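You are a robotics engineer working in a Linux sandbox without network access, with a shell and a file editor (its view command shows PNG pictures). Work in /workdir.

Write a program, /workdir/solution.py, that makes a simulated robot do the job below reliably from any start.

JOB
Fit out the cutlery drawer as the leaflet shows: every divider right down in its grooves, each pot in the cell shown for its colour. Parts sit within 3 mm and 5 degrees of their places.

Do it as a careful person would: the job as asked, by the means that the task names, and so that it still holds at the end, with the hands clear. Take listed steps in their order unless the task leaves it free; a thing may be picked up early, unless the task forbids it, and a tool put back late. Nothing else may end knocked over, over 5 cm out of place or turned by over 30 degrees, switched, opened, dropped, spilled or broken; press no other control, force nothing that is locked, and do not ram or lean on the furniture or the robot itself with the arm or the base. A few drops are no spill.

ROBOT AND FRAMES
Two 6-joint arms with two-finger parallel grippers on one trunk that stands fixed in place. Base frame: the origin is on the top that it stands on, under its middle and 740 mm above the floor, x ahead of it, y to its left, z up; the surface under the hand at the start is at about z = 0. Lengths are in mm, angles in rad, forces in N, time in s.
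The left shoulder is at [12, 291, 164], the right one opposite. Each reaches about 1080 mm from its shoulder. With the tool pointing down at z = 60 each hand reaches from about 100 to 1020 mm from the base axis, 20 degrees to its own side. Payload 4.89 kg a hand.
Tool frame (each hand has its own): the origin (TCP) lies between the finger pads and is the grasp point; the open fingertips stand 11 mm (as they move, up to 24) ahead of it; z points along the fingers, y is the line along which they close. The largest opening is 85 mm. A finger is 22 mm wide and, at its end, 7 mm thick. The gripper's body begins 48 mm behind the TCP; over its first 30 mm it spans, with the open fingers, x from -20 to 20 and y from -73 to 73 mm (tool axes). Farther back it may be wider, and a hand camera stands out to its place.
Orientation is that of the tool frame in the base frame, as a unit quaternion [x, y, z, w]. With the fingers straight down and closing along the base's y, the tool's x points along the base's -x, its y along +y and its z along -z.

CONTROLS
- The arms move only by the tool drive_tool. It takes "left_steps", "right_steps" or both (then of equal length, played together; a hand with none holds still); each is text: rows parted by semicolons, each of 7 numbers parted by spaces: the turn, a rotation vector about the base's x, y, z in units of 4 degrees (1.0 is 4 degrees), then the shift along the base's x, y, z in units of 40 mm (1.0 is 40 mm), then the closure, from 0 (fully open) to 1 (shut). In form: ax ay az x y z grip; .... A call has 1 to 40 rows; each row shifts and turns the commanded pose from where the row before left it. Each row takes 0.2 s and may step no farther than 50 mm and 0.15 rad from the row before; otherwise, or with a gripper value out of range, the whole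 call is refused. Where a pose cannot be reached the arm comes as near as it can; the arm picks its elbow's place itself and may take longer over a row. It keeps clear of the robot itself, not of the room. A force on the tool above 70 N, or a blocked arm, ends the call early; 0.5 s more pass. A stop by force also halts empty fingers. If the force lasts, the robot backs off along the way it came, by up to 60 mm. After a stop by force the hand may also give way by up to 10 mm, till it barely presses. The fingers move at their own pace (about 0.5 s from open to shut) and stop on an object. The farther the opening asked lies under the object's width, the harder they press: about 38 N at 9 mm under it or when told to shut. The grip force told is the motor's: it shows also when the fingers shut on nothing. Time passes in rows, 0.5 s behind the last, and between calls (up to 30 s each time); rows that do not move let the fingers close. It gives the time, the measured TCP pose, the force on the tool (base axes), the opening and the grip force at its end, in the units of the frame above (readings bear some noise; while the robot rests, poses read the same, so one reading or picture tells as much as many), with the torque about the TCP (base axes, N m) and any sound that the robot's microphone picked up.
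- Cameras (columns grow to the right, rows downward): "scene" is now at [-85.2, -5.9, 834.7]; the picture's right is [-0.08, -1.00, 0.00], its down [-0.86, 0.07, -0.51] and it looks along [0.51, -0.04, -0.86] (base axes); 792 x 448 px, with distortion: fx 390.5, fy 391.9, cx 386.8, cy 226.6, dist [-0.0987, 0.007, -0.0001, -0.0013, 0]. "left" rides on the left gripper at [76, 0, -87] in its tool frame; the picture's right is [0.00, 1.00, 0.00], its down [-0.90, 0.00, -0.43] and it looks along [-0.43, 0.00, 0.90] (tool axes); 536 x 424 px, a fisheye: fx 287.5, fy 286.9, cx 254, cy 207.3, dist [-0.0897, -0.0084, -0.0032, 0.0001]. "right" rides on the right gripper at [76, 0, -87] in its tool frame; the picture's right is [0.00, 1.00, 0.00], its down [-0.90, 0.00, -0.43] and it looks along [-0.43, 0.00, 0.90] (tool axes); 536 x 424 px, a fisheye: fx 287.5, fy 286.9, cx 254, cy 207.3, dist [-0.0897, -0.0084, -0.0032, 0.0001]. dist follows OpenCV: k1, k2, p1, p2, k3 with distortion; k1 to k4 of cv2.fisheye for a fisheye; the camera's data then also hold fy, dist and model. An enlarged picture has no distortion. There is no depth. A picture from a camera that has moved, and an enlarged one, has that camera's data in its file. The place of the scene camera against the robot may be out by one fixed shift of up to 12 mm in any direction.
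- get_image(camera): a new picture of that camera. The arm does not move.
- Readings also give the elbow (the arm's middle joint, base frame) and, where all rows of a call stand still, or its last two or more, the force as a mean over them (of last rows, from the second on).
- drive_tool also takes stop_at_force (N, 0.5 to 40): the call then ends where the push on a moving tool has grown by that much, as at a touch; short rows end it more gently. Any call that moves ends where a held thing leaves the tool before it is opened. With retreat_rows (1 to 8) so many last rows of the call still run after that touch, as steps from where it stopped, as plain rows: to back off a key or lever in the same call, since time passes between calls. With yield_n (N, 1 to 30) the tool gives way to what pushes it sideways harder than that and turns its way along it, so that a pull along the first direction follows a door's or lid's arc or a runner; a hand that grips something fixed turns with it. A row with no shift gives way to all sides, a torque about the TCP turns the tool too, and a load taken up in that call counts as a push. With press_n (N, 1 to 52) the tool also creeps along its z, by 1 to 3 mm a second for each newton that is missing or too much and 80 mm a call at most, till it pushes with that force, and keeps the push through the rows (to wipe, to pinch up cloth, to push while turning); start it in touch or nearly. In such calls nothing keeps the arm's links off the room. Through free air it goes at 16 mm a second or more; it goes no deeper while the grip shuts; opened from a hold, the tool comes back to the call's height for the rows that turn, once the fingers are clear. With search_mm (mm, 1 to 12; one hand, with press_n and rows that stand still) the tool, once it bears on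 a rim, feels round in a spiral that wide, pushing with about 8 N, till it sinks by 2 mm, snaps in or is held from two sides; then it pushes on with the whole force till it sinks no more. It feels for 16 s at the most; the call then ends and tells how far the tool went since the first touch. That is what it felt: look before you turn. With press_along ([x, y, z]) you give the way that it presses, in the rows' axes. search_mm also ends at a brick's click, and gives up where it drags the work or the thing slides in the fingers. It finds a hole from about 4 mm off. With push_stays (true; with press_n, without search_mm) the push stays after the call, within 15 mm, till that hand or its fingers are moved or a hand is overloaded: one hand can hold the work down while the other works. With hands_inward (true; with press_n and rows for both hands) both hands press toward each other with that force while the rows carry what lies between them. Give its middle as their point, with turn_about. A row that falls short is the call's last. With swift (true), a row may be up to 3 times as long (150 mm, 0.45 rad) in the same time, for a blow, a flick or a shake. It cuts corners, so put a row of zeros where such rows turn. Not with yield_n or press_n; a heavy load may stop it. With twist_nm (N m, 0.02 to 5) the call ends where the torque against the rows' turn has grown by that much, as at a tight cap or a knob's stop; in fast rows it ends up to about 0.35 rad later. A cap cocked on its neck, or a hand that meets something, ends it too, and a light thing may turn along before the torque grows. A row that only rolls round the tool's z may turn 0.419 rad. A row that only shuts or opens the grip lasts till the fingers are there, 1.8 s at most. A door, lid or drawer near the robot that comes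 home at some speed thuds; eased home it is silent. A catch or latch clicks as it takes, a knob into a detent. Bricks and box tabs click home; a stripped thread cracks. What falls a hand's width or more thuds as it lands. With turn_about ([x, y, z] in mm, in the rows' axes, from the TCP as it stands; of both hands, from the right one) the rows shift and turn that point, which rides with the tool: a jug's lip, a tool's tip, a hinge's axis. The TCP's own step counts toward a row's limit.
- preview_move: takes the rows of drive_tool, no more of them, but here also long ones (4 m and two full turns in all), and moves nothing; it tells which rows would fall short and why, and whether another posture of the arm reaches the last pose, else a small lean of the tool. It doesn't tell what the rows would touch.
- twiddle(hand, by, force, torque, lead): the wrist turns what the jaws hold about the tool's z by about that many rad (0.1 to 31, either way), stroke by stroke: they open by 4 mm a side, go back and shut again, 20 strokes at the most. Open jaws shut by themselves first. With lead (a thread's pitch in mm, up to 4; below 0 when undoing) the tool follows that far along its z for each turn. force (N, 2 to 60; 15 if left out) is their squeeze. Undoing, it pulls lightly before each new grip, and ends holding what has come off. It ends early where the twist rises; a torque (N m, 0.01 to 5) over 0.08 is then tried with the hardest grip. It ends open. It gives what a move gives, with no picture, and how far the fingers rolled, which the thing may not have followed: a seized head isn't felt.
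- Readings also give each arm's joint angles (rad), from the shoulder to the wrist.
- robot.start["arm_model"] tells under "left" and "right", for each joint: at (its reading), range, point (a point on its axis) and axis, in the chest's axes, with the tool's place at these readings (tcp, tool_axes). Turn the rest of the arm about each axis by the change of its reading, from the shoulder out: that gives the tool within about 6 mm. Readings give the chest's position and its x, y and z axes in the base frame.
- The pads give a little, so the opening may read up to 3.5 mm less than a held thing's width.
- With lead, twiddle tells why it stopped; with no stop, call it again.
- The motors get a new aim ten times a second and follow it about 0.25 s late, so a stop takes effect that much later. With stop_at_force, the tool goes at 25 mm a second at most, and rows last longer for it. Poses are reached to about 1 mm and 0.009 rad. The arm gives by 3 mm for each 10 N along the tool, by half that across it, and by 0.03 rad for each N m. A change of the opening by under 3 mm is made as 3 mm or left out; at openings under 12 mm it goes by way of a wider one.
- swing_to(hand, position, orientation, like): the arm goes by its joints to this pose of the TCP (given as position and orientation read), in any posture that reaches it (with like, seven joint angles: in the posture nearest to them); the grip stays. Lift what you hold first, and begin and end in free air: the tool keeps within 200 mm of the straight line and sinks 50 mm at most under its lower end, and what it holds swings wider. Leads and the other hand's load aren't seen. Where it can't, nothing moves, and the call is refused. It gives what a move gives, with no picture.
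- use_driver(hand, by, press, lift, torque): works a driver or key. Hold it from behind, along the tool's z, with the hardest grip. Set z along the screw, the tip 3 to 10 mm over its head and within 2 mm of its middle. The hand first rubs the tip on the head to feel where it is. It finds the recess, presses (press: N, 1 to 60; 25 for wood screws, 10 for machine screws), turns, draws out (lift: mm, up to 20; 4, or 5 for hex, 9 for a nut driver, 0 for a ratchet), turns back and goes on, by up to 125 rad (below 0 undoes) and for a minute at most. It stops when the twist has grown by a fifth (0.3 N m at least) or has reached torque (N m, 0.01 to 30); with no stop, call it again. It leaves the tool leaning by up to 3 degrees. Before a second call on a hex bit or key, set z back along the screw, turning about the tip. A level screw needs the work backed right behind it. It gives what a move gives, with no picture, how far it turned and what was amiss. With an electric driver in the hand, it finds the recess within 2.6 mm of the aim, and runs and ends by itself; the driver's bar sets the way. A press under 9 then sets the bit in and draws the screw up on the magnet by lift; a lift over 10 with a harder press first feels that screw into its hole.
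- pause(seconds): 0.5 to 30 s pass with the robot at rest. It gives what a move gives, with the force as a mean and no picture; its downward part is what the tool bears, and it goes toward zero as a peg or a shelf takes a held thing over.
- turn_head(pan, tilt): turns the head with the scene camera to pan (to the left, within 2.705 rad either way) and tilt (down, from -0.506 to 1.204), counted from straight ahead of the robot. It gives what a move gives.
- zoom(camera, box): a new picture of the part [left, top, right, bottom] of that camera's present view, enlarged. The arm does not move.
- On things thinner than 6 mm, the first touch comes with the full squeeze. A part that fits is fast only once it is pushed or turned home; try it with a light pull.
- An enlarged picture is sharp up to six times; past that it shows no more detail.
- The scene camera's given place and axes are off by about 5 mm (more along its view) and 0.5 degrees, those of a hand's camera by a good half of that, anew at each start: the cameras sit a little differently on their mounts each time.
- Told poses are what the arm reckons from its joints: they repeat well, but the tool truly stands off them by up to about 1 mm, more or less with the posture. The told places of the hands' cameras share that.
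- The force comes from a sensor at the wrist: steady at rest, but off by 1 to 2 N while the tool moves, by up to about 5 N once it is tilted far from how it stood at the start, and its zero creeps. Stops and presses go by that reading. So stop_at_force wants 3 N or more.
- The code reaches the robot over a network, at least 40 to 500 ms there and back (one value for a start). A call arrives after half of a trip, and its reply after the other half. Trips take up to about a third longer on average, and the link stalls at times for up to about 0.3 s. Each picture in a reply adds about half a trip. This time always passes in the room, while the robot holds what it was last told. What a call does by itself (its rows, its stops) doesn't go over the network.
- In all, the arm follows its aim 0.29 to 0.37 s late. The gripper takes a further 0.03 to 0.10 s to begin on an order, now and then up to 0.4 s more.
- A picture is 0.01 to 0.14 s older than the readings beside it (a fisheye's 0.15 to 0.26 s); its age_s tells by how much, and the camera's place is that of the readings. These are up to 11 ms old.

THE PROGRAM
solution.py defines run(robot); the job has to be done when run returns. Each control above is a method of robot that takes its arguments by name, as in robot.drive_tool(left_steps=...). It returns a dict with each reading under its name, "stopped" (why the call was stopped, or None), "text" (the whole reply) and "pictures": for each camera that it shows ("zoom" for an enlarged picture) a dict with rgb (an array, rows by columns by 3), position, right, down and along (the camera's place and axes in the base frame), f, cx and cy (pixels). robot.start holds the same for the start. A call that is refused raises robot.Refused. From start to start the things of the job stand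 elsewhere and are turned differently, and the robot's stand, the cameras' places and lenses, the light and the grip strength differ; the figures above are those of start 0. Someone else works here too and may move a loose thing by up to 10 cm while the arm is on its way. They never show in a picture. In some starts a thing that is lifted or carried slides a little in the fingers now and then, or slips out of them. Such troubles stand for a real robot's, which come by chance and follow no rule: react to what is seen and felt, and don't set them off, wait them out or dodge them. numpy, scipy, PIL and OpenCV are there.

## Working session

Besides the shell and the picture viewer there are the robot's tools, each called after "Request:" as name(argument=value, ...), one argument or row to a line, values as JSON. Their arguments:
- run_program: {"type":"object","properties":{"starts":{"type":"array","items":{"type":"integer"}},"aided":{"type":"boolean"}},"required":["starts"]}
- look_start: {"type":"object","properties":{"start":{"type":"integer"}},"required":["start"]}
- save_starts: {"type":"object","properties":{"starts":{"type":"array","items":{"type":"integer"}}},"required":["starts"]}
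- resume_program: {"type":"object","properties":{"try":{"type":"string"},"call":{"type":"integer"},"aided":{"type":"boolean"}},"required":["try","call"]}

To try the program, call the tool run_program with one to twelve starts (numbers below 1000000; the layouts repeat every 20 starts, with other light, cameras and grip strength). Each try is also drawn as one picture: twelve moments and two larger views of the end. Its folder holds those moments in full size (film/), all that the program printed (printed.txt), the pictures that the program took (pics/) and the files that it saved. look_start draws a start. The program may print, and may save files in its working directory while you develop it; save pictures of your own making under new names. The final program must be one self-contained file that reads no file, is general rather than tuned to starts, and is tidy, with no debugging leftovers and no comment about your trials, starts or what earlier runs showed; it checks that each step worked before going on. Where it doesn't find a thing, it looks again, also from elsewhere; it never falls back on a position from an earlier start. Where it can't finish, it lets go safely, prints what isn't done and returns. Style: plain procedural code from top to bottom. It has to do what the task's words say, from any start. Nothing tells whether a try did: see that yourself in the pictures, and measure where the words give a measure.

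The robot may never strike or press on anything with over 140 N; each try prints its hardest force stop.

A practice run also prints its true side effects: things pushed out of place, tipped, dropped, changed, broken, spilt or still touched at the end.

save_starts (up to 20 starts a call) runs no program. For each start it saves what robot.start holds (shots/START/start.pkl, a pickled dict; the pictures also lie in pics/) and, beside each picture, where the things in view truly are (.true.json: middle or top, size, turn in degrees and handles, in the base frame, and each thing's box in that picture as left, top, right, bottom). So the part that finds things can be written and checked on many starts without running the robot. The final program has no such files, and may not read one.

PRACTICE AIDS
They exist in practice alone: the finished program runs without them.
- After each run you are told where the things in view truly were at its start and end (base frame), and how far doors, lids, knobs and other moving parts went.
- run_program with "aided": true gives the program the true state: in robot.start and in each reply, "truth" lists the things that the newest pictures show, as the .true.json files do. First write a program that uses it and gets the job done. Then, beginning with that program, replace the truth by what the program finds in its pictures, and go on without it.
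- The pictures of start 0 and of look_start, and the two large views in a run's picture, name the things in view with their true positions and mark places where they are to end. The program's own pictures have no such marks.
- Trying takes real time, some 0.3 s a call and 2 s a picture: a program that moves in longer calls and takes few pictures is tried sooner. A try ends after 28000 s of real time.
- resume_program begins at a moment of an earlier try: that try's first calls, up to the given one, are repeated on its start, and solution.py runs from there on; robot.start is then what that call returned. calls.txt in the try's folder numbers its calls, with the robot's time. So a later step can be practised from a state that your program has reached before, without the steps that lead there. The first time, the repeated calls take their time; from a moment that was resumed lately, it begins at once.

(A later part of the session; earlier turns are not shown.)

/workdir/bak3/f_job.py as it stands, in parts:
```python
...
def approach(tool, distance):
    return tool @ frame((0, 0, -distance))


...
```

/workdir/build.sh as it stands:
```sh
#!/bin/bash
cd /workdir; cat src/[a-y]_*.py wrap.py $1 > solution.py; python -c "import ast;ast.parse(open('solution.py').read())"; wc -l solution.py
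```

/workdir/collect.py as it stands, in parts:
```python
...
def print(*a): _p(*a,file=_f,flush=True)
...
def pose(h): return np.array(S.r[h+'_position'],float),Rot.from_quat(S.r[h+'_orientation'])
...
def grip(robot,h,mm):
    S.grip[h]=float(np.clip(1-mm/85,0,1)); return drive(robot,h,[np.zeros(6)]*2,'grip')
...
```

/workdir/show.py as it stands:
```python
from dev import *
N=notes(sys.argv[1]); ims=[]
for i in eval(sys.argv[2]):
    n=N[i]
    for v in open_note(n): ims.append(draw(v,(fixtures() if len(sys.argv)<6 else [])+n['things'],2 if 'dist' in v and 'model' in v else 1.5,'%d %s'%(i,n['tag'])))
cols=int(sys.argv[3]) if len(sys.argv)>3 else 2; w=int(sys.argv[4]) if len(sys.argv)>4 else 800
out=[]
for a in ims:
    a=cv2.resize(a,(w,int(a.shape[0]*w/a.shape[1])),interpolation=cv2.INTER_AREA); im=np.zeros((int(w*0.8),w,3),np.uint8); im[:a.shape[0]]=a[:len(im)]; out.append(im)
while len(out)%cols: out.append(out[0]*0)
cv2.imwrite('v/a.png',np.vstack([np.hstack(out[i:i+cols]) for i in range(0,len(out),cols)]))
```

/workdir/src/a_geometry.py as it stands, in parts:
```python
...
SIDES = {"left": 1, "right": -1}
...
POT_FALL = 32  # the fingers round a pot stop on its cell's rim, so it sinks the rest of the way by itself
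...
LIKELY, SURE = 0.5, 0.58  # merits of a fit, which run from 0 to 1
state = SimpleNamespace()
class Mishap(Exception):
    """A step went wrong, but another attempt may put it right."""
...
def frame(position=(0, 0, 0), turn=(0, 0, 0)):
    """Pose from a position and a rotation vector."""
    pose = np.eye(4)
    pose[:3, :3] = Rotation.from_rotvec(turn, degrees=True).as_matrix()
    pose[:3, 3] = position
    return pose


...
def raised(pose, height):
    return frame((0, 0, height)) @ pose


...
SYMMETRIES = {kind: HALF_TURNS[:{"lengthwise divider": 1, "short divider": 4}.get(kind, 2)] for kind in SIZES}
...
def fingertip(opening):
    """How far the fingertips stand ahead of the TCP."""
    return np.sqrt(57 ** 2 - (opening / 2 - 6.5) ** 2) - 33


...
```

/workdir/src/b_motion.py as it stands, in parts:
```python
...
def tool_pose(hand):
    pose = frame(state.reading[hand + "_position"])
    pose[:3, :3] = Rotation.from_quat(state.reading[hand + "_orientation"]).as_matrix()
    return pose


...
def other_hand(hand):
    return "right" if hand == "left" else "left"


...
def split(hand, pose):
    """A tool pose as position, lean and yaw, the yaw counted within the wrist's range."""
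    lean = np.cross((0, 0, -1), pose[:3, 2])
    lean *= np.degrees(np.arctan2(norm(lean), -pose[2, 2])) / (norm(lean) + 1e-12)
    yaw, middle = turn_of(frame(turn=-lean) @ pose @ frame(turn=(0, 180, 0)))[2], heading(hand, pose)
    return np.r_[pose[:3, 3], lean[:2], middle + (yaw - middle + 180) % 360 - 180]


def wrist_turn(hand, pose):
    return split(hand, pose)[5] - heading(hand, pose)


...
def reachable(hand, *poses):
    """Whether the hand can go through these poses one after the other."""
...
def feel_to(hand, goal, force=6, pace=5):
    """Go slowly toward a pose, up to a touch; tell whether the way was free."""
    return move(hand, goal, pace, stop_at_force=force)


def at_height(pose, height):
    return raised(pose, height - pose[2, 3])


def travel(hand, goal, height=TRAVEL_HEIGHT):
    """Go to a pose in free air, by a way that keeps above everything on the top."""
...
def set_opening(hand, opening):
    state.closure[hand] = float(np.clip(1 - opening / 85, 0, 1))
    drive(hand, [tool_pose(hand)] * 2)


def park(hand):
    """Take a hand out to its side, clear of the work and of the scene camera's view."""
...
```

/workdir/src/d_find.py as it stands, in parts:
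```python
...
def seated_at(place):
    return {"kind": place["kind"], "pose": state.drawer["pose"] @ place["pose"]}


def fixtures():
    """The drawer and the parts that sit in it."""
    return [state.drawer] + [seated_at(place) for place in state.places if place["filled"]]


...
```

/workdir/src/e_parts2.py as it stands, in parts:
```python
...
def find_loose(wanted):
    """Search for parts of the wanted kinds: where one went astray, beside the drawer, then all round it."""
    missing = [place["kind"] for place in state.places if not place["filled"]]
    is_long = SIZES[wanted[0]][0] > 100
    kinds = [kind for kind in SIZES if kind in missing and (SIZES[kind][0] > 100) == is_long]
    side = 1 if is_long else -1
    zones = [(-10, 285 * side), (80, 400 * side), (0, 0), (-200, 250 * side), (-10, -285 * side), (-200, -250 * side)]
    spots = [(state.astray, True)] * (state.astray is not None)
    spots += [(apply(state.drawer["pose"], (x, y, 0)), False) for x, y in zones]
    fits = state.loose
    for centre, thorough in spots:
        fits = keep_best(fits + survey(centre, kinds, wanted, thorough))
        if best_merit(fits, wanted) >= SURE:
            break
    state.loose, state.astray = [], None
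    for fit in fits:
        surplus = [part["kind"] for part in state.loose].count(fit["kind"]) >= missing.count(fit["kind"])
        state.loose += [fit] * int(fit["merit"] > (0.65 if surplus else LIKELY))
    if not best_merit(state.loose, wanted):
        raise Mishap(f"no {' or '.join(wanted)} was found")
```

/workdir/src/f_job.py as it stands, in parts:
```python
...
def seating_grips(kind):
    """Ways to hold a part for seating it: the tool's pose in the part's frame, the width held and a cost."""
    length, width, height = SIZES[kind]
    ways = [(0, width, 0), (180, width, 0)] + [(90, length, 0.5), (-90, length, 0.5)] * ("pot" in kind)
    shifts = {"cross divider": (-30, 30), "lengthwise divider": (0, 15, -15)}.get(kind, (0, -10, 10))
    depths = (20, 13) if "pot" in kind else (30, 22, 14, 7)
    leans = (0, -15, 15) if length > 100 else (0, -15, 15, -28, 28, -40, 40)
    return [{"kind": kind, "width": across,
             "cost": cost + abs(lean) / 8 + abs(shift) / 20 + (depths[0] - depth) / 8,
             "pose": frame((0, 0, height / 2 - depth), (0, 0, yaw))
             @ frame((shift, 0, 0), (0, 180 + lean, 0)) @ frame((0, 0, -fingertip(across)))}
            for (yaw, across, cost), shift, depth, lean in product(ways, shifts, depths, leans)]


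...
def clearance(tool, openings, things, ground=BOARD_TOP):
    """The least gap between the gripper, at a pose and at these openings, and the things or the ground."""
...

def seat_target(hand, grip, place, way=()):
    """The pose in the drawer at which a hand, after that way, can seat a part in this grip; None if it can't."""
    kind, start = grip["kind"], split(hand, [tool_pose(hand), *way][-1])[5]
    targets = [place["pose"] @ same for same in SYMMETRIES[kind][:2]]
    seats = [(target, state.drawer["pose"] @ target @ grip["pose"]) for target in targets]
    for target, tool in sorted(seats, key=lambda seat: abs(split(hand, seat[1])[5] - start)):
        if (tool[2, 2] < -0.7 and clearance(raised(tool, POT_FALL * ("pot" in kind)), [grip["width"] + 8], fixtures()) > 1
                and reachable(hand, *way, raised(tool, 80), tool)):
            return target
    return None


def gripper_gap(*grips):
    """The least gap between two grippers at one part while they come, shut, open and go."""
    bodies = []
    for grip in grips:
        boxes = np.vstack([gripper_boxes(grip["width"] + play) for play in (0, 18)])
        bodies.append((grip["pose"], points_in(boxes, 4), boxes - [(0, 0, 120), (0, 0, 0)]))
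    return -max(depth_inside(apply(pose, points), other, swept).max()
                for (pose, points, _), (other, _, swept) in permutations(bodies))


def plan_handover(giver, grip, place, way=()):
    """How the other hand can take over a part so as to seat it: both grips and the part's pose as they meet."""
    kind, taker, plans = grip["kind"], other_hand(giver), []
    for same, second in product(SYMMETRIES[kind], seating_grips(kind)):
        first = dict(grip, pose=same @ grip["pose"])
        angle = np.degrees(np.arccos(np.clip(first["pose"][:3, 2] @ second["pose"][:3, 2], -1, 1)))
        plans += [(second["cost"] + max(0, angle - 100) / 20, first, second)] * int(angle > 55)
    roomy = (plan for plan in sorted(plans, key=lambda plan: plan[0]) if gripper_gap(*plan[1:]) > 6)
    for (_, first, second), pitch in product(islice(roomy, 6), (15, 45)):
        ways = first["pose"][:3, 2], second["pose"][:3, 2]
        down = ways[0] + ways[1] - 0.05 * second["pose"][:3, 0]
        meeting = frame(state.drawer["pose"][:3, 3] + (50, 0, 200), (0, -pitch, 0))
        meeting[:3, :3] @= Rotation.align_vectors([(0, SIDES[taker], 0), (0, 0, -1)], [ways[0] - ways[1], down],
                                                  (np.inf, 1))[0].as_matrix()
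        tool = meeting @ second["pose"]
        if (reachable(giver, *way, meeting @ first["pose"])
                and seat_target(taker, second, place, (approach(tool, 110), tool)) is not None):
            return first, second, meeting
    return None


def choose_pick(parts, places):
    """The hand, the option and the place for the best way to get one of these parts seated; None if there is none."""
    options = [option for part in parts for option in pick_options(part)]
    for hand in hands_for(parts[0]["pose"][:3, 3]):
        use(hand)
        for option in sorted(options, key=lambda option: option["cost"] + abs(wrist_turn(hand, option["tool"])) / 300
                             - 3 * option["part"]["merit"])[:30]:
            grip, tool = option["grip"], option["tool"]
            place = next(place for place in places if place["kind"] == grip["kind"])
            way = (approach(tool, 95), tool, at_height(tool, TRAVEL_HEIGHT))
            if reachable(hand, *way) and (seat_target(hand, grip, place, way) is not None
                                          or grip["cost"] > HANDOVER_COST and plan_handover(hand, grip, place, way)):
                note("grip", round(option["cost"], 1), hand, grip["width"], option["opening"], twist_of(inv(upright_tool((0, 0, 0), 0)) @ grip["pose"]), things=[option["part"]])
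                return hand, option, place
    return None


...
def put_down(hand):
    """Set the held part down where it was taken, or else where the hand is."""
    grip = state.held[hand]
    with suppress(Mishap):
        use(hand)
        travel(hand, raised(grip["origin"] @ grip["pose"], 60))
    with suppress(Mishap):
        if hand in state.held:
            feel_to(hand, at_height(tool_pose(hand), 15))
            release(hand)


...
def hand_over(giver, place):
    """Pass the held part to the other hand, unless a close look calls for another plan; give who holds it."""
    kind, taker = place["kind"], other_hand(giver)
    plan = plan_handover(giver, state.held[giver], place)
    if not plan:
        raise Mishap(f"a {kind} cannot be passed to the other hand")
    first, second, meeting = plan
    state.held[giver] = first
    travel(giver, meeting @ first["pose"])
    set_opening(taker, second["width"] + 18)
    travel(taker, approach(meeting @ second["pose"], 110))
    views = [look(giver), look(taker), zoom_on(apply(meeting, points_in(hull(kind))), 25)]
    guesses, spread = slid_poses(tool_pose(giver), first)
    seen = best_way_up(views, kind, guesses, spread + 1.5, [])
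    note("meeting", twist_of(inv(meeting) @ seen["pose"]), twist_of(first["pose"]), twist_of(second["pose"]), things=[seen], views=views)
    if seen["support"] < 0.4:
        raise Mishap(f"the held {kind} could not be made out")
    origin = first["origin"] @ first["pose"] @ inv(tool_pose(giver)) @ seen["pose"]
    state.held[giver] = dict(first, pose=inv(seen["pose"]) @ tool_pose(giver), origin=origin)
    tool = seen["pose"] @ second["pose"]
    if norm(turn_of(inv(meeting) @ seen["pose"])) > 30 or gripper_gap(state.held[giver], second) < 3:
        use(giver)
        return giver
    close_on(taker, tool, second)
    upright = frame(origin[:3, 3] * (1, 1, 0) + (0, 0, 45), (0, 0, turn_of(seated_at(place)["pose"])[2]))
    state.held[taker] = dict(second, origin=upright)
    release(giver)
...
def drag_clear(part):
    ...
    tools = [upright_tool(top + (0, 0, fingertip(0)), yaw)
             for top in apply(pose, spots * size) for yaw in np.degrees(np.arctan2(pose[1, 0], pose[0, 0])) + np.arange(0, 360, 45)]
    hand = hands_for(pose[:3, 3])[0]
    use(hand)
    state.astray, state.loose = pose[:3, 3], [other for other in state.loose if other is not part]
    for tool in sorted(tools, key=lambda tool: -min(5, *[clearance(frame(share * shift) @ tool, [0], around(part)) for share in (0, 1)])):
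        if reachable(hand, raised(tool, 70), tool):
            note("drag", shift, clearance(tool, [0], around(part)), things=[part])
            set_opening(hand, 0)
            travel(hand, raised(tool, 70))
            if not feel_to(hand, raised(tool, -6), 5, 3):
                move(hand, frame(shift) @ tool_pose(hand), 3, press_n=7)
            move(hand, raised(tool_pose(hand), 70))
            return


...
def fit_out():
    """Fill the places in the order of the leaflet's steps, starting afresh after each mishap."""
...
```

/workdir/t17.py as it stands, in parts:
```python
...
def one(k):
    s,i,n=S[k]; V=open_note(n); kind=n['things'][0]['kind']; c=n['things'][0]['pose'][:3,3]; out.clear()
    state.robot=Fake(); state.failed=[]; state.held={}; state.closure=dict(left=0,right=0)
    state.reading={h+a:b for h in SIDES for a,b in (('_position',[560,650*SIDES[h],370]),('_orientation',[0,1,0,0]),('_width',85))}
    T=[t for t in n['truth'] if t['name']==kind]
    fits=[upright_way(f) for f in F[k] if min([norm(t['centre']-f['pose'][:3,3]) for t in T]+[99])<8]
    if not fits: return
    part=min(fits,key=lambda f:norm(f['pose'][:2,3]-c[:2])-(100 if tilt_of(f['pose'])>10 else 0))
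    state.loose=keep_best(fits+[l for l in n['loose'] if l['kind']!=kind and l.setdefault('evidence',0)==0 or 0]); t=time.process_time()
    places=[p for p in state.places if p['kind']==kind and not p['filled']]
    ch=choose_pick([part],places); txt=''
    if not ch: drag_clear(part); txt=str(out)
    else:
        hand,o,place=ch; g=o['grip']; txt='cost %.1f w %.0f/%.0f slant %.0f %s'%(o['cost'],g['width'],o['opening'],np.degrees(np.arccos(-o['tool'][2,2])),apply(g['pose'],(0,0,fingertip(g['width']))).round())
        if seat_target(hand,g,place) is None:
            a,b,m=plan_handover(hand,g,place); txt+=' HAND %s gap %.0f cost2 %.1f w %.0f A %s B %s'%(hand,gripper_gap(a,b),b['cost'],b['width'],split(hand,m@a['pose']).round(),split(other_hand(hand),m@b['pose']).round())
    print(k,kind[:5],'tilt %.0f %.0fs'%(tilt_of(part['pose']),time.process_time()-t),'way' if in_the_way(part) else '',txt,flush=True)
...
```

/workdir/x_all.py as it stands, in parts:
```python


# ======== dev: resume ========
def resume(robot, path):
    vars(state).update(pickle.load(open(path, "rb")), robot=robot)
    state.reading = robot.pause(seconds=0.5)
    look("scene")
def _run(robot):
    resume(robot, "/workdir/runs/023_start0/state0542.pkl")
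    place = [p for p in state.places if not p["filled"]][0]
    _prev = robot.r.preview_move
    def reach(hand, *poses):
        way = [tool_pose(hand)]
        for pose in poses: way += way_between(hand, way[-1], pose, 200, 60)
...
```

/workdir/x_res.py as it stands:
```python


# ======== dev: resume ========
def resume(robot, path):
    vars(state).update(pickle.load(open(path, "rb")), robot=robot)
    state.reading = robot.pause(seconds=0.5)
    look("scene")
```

View /workdir/v/a.png

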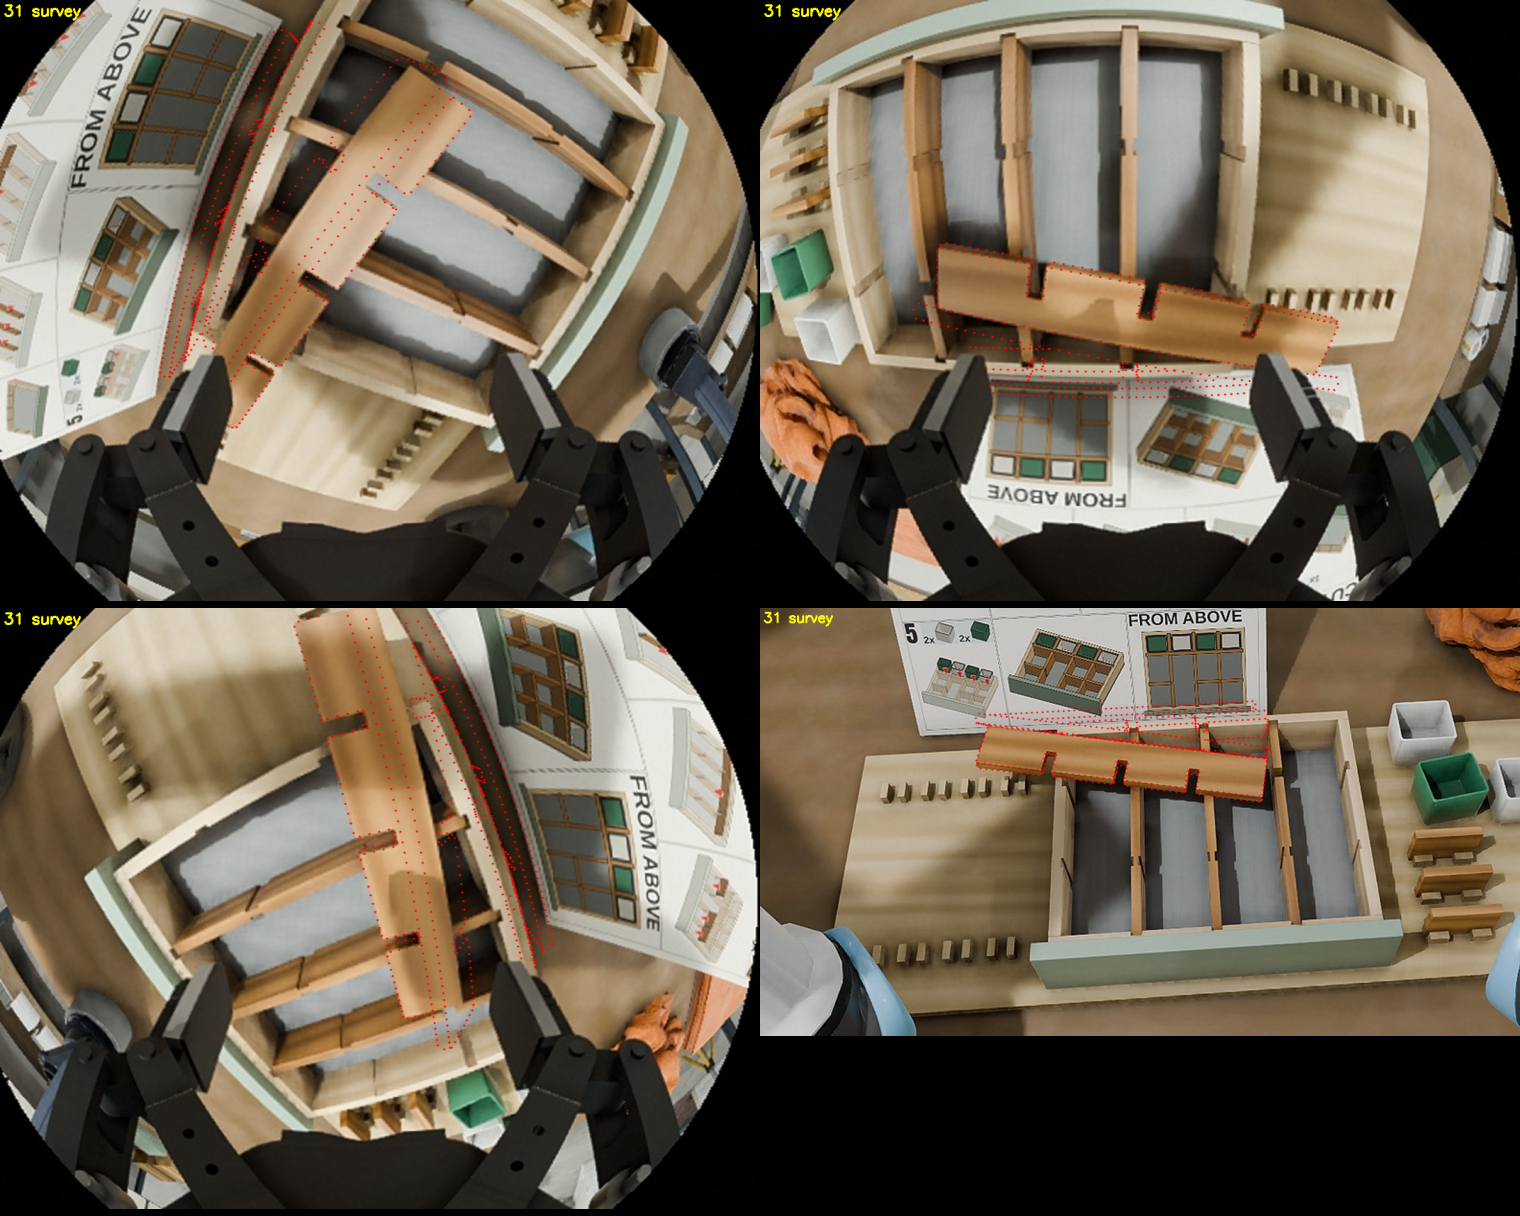

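```bash
cd /workdir; python - <<'E'
def sub(path, old, new):
    s=open(path).read(); assert s.count(old)==1,(path,old,s.count(old)); open(path,'w').write(s.replace(old,new))
def cut(path, first, last, new):
    s=open(path).read(); i=s.index(first); j=s.index(last,i) if last else len(s); open(path,'w').write(s[:i]+new+s[j:])
F='src/f_job.py'
sub(F,'{"cross divider": (-30, 30), "lengthwise divider": (0, 15, -15)}','{"cross divider": (-30, 30, -52, 52), "lengthwise divider": (0, -15, 15, 35, -62)}')
sub(F,'''    shifts = {"cross''','''    shifts = {"cross''')
sub(F,'''frame((0, 0, height / 2 - depth), (0, 0, yaw))
             @ frame((shift, 0, 0), (0, 180 + lean, 0)) @ frame((0, 0, -fingertip(across)))}''','''frame((shift * (yaw % 180 == 0), shift * (yaw % 180 != 0), height / 2 - depth), (0, 0, yaw))
             @ approach(frame(turn=(0, 180 + lean, 0)), fingertip(across))}''')
sub(F,'''    ways = [(0, width, 0), (180, width, 0)] + [(90, length, 0.5), (-90, length, 0.5)] * ("pot" in kind)
''','''    ways = [(0, width, 0), (90, length, 0.5)] if "pot" in kind else [(0, width, 0)]
''')
sub(F,'''frame((shift * (yaw % 180 == 0), shift * (yaw % 180 != 0), height / 2 - depth), (0, 0, yaw))
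             @ approach(frame(turn=(0, 180 + lean, 0)), fingertip(across))}
            for (yaw, across, cost), shift, depth, lean in product(ways, shifts, depths, leans)]''','''frame((0, 0, height / 2 - depth), (0, 0, yaw)) @ frame((shift, 0, 0), (0, 180 + lean, 0))
             @ frame((0, 0, -fingertip(across)), (0, 0, roll))}
            for (yaw, across, cost), shift, depth, lean, roll in product(ways, shifts, depths, leans, (0, 180))]''')
cut(F,'def seat_target(','def gripper_gap(','''def seats(grip, place):
    """The poses in the drawer at which a part in this grip can be seated, each with the tool's pose."""
    fall = POT_FALL * ("pot" in grip["kind"])
    for same in SYMMETRIES[grip["kind"]][:2]:
        tool = seated_at(place)["pose"] @ same @ grip["pose"]
        if tool[2, 2] < -0.7 and clearance(raised(tool, fall), [grip["width"] + 8], fixtures()) > 1:
            yield place["pose"] @ same, tool


def seat_target(hand, grip, place, way=()):
    """The pose in the drawer at which a hand, after that way, can seat a part in this grip; None if it can't."""
    start = split(hand, [tool_pose(hand), *way][-1])[5]
    for target, tool in sorted(seats(grip, place), key=lambda seat: abs(split(hand, seat[1])[5] - start)):
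        if reachable(hand, *way, raised(tool, 80), tool):
            return target
    return None


''')
cut(F,'def plan_handover(','def choose_pick(','''def handover_plans(giver, grip, place):
    """Ways for the other hand to take over a part so as to seat it: both grips and the part's pose as they meet."""
    taker, pairs = other_hand(giver), []
    for same, second in product(SYMMETRIES[grip["kind"]], seating_grips(grip["kind"])):
        first = dict(grip, pose=same @ grip["pose"])
        angle = np.degrees(np.arccos(np.clip(first["pose"][:3, 2] @ second["pose"][:3, 2], -1, 1)))
        pairs += [(second["cost"] + max(0, angle - 100) / 20, first, second)] * int(angle > 55)
    for _, first, second in sorted(pairs, key=lambda pair: pair[0]):
        if gripper_gap(first, second) < 6 or all(abs(wrist_turn(taker, tool)) > 160 for _, tool in seats(second, place)):
            continue
        giving, taking = first["pose"][:3, 2], second["pose"][:3, 2]
        facing = Rotation.align_vectors([(0, SIDES[taker], 0), (0, 0, -1)],
                                        [giving - taking, giving + taking - 0.05 * second["pose"][:3, 0]], (np.inf, 1))[0]
        for turn in ((0, -15, 0), (0, -15, 28), (0, -15, -28), (0, -45, 0)):
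            meeting = frame(state.drawer["pose"][:3, 3] + (50, 0, 200), turn) @ frame(turn=facing.as_rotvec(degrees=True))
            if max(abs(wrist_turn(giver, meeting @ first["pose"])), abs(wrist_turn(taker, meeting @ second["pose"]))) < 150:
                yield first, second, meeting


''')
sub(F,'plan_handover(hand, grip, place, way)):','any(handover_plans(hand, grip, place))):')
sub(F,'''                             - 3 * option["part"]["merit"])[:30]:''','''                             + norm((option["part"]["pose"] - state.drawer["pose"])[:3, 3]) / 80
                             - 3 * option["part"]["merit"])[:30]:''')
cut(F,'''    plan = plan_handover(giver''','''    set_opening(taker, second''','''    for first, second, meeting in islice(handover_plans(giver, state.held[giver], place), 12):
        if reachable(giver, meeting @ first["pose"]):
            travel(giver, meeting @ first["pose"])
            if reachable(taker, approach(meeting @ second["pose"], 110), meeting @ second["pose"]):
                break
    else:
        raise Mishap(f"a {kind} cannot be passed to the other hand")
''')
sub(F,'''    origin = first["origin"] @ first["pose"] @ inv(tool_pose(giver)) @ seen["pose"]
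''','''    origin = first["origin"] @ state.held[giver]["pose"] @ inv(tool_pose(giver)) @ seen["pose"]
''')
sub(F,'''            set_opening(hand, 0)
''','''            state.failed.append({"part": part, "tool": tool})
            set_opening(hand, 0)
''')
sub(F,'''            feel_to(hand, at_height(tool_pose(hand), 15))
''','''            feel_to(hand, at_height(tool_pose(hand), 15))
            state.astray = tool_pose(hand)[:3, 3] if state.astray is None else state.astray
''')
sub('src/e_parts2.py','''        surplus = [part["kind"] for part in state.loose].count(fit["kind"]) >= missing.count(fit["kind"])
        state.loose += [fit] * int(fit["merit"] > (0.65 if surplus else LIKELY))
''','''        if fit["merit"] > LIKELY and fit["kind"] in missing:
            missing.remove(fit["kind"])
            state.loose.append(fit)
''')
E
sed -i 's/a,b,m=plan_handover(hand,g,place)/a,b,m=next(handover_plans(hand,g,place))/' t17.py; export OMP_NUM_THREADS=1 OPENBLAS_NUM_THREADS=1; python t17.py "[2,11,12,18,21,22,23,31,34]" 2>&1 | sort -n
cat > x_t.py <<'E'
def _run(robot):
    resume(robot, PATH)
    state.failed = []
    try: fit_out()
    except Unfinished as e: print(e)
    for hand in SIDES: park(hand)
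E
ls runs/023_start1/state0* | head -12 | tr '\n' ' '
```

```text
2 white tilt 87 1s  cost 5.5 w 65/83 slant 3 [ 0. -5. -9.] HAND right gap 17 cost2 0.0 w 54 A [423. -37. 229.  45. -10.  95.] B [421.   4. 239. -45. -10.  -5.]
11 short tilt 30 3s way cost 6.5 w 71/85 slant 15 [ 0.  3. -8.] HAND right gap 24 cost2 0.0 w 10 A [375. -21. 226.  61.  22. -50.] B [ 364.   -1.  226.  -59.  -41. -164.]
12 short tilt 87 1s  cost 6.9 w 71/85 slant 3 [0. 3. 0.] HAND right gap 16 cost2 0.0 w 10 A [372. -24. 229.  45. -10.  95.] B [371.  -2. 233. -45. -10.  -5.]
18 cross tilt 91 0s  cost 6.2 w 50/68 slant 1 [0. 3. 0.] HAND left gap 12 cost2 2.6 w 10 A [ 416.   44.  231.  -39.  -31. -157.] B [473.  46. 245.  41.  11.  33.]
21 white tilt 131 3s way cost 7.2 w 54/72 slant 27 [0. 0. 3.] HAND right gap 22 cost2 0.5 w 65 A [429.  19. 229.  61.  22. 130.] B [ 411.   53.  228.  -59.  -41. -164.]
22 short tilt 65 9s way cost 9.3 w 50/68 slant 25 [-13.   0.   0.] HAND right gap 6 cost2 6.0 w 10 A [ 441. -127.  234.   43.    8.    7.] B [ 401.  -94.  243.  -37.  -34. -159.]
23 short tilt 90 2s way cost 5.1 w 10/28 slant 0 [ 6.  0. -0.] HAND right gap 7 cost2 2.9 w 10 A [ 419. -135.  240.   45.  -12.   96.] B [417. -85. 249. -45. -12. -96.]
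31 short tilt 89 29s  cost 7.3 w 50/68 slant 2 [-26.   3.  -0.] HAND right gap 9 cost2 2.4 w 10 A [ 409.  -43.  223.   41.   11. -132.] B [424.   2. 236. -39. -31.  23.]
34 lengt tilt 89 3s way cost 8.6 w 50/60 slant 2 [34. -3.  0.] HAND left gap 22 cost2 3.1 w 10 A [456.  41. 233. -45. -10.  -5.] B [362.  33. 231.  45. -10. -10.]
runs/023_start1/state0043.pkl runs/023_start1/state0045.pkl runs/023_start1/state0094.pkl runs/023_start1/state0135.pkl runs/023_start1/state0170.pkl runs/023_start1/state0181.pkl runs/023_start1/state0194.pkl runs/023_start1/state0200.pkl runs/023_start1/state0254.pkl runs/023_start1/state0273.pkl runs/023_start1/state0279.pkl runs/023_start1/state0333.pkl 
```

```bash
cd /workdir; python - <<'E'
def cut(path, first, last, new):
    s=open(path).read(); i=s.index(first); j=s.index(last,i) if last else len(s); open(path,'w').write(s[:i]+new+s[j:])
F='src/f_job.py'
cut(F,'''    for _, first, second in sorted(pairs''','def choose_pick(','''    roomy = ((first, second) for _, first, second in sorted(pairs, key=lambda pair: pair[0])
             if gripper_gap(first, second) > 6
             and any(abs(wrist_turn(taker, tool)) < 160 for _, tool in seats(second, place)))
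    for turn, (first, second) in product(((0, -15, 0), (0, -15, 28), (0, -15, -28), (0, -45, 0)), islice(roomy, 6)):
        giving, taking = first["pose"][:3, 2], second["pose"][:3, 2]
        facing = Rotation.align_vectors([(0, SIDES[taker], 0), (0, 0, -1)],
                                        [giving - taking, giving + taking - 0.05 * second["pose"][:3, 0]], (np.inf, 1))[0]
        meeting = frame(state.drawer["pose"][:3, 3] + (50, 0, 200), turn) @ frame(turn=facing.as_rotvec(degrees=True))
        if max(abs(wrist_turn(giver, meeting @ first["pose"])), abs(wrist_turn(taker, meeting @ second["pose"]))) < 150:
            yield first, second, meeting


''')
E
echo 'PATH="/workdir/runs/023_start1/state0181.pkl"' | cat x_res.py x_t.py - > x_all.py; ./build.sh x_all.py
```

```text
1541 solution.py
```

Request:
resume_program(
  try="023_start1",
  call=181,
  aided=true,
)

```text
start 1: the program ran to its end; ended at 919 s after 308 calls; force stops 0; side effects: none; picture: runs/027_start1/film.png
truly, at the start (base frame, mm): lengthwise divider middle [370.0, 205.0, 37.0], turned -90.0 degrees; lengthwise divider middle [370.0, 250.0, 37.0], turned -90.0 degrees; lengthwise divider middle [370.0, 295.0, 37.0], turned -90.0 degrees; cross divider middle [370.0, 340.0, 37.0], turned 0.0 degrees; short divider middle [260.0, -265.0, 37.0], turned -90.0 degrees; short divider middle [305.0, -265.0, 37.0], turned -90.0 degrees; short divider middle [350.0, -265.0, 37.0], turned -90.0 degrees; green pot middle [410.0, -265.0, 39.0], turned -90.0 degrees; white pot middle [495.0, -265.0, 39.0], turned -90.0 degrees; green pot middle [514.0, -460.0, 27.0], turned 95.0 degrees; white pot middle [443.0, -339.0, 39.0], turned 178.0 degrees; cutlery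 drawer leaflet middle [700.0, 70.0, 133.0], turned -95.0 degrees; drawer box middle [366.0, -15.0, 52.0], turned -90.0 degrees; drawer parts board middle [370.0, -15.0, 13.0], turned -90.0 degrees; orange t-shirt middle [672.0, -434.0, 44.0], its own corners (two of the hem, then the upper outer ends) [[680.0, -527.0, 3.0], [654.0, -423.0, 2.0], [801.0, -514.0, 12.0], [613.0, -502.0, 1.0]], the middle of its top edge [704.0, -323.0, 5.0], 12% lying open
truly, at the end (base frame, mm): lengthwise divider middle [375.0, -93.0, 45.0], turned -90.0 degrees; lengthwise divider middle [375.0, -15.0, 45.0], turned -90.0 degrees; lengthwise divider middle [375.0, 62.0, 45.0], turned -90.0 degrees; cross divider middle [433.0, -16.0, 45.0], turned 90.0 degrees; short divider middle [335.0, -132.0, 45.0], turned -90.0 degrees; short divider middle [335.0, -54.0, 45.0], turned -90.0 degrees; short divider middle [335.0, 101.0, 45.0], turned -90.0 degrees; green pot middle [466.0, 101.0, 47.0], turned -91.0 degrees; white pot middle [466.0, 23.0, 47.0], turned -91.0 degrees; green pot middle [466.0, -54.0, 47.0], turned 90.0 degrees; white pot middle [466.0, -132.0, 47.0], turned 89.0 degrees; orange t-shirt middle [672.0, -434.0, 44.0], its own corners (two of the hem, then the upper outer ends) [[680.0, -527.0, 3.0], [654.0, -423.0, 2.0], [801.0, -514.0, 12.0], [613.0, -502.0, 1.0]], the middle of its top edge [704.0, -323.0, 5.0], 12% lying open
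end t=919 calls 308 cpu 66 placed 11
```

```bash
cd /workdir; grep -v "merit 0.[0-4]" runs/027_start1/log.txt | cut -c1-200 | head -22; python show.py 027_start1 "[3]" 3 560 x
```

```text
[0] survey t=387 call 15 cpu 29: [390.83 181.59 146.03] True
      cross  [398.8 227.2  30.7] yaw 15.3 tilt 90.6 support 0.75 merit 0.75 err [ 0.8  0.2 -0.3] true yaw 15.0 tilt 90
[1] grip t=387 call 16 cpu 29: 6.2 left 50.000000000000036 68.00000000000003 [ 0.   17.41 -0.   90.   -0.   -0.  ]
      cross  [398.8 227.2  30.7] yaw 15.3 tilt 90.6 support 0.75 merit 0.75 err [ 0.8  0.2 -0.3] true yaw 15.0 tilt 90
[2] close look t=416 call 20 cpu 29: 0.8811301949376963 [-0.39 -0.21  0.02 -0.06 -0.01  0.32]
      cross  [398.5 227.   30.5] yaw 15.3 tilt 90.6 support 0.80 err [ 0.5  0.  -0.5] true yaw 15.0 tilt 90
[3] meeting t=440 call 33 cpu 30: [ 1.47  1.08 -0.5  -0.83  0.51 -0.83] [  -0.     17.41   -0.      0.    127.28 -127.28] [-52.     0.    18.98   0.   180.     0.  ]
      cross  [426.8 -14.1 220.7] yaw -0.2 tilt 45.5 support 0.78 err [ 0.8 -0.1 -0.3] true yaw 0.0 tilt 46
[4] handed t=464 call 42 cpu 30: cross divider
[5] drawer seen t=472 call 48 cpu 31: [0.84, 0.87] [-0.12 -0.14 -0.22  0.04  0.01  0.03] [-0.63  0.29  0.59  0.01  0.02  0.09]
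[6] held t=472 call 48 cpu 31: [0.63, 0.79] [-0.98  0.07  2.83 -0.2  -0.07 -0.1 ]
      cross  [433.2 -16.8 125.7] yaw 89.9 tilt 0.1 support 0.80 err [-0.8  1.2  1.7] true yaw 90.0 tilt 0
[7] settled t=486 call 56 cpu 31: [ 0.13 -0.94 -0.08 -0.14  0.14 -0.24]
[8] lowered t=487 call 57 cpu 31: 52.8 [ 0.53 -0.54 -0.   -0.14  0.3  -0.24] [-0.1, 0.0, -1.2] [-0.04, -0.01, 0.01]
[9] drawer seen t=489 call 60 cpu 32: [0.86, 0.86] [-0.14 -0.07 -0.06  0.03  0.02 -0.  ] [-0.38  0.21  0.71  0.01  0.01  0.07]
[10] held t=489 call 60 cpu 32: [0.62, 0.77] [-0.38 -0.21 -3.01 -0.16  3.25 -0.06]
      cross  [433.7 -16.  117.6] yaw 90.0 tilt 3.5 support 0.79 err [-0.3  1.   0.6] true yaw 90.0 tilt 4
[11] settled t=498 call 65 cpu 32: [ 0.08 -0.03 -0.56  0.18 -0.03 -0.01]
[12] lowered t=502 call 66 cpu 32: 0.8 [ 0.11  0.07 -0.01  0.1  -0.11 -0.01] [0.0, -0.3, 0.4] [0.18, 0.05, 0.09]
[13] seated t=508 call 72 cpu 33: 0.82 0.83 0.92 cross divider [ 0.01 -0.18  0.19 -0.52 -0.11  0.08]
[14] inspect t=508 call 72 cpu 33: [ 0.01 -0.18  0.19 -0.52 -0.11  0.08]
      cross  [433.3 -15.4  45.2] yaw 90.0 tilt 0.5 support 0.83 err [0.3 0.6 0.2] true yaw 90.0 tilt 0
```

View /workdir/v/a.png

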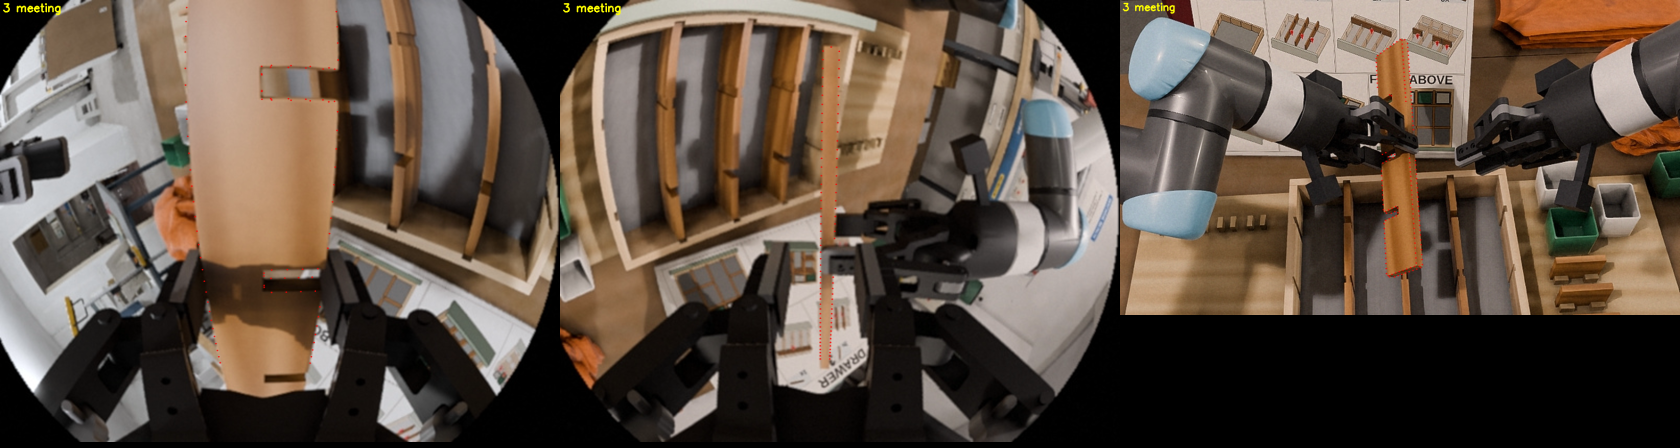

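```bash
cd /workdir; ./build.sh x_drop2.py
```

```text
1554 solution.py
```

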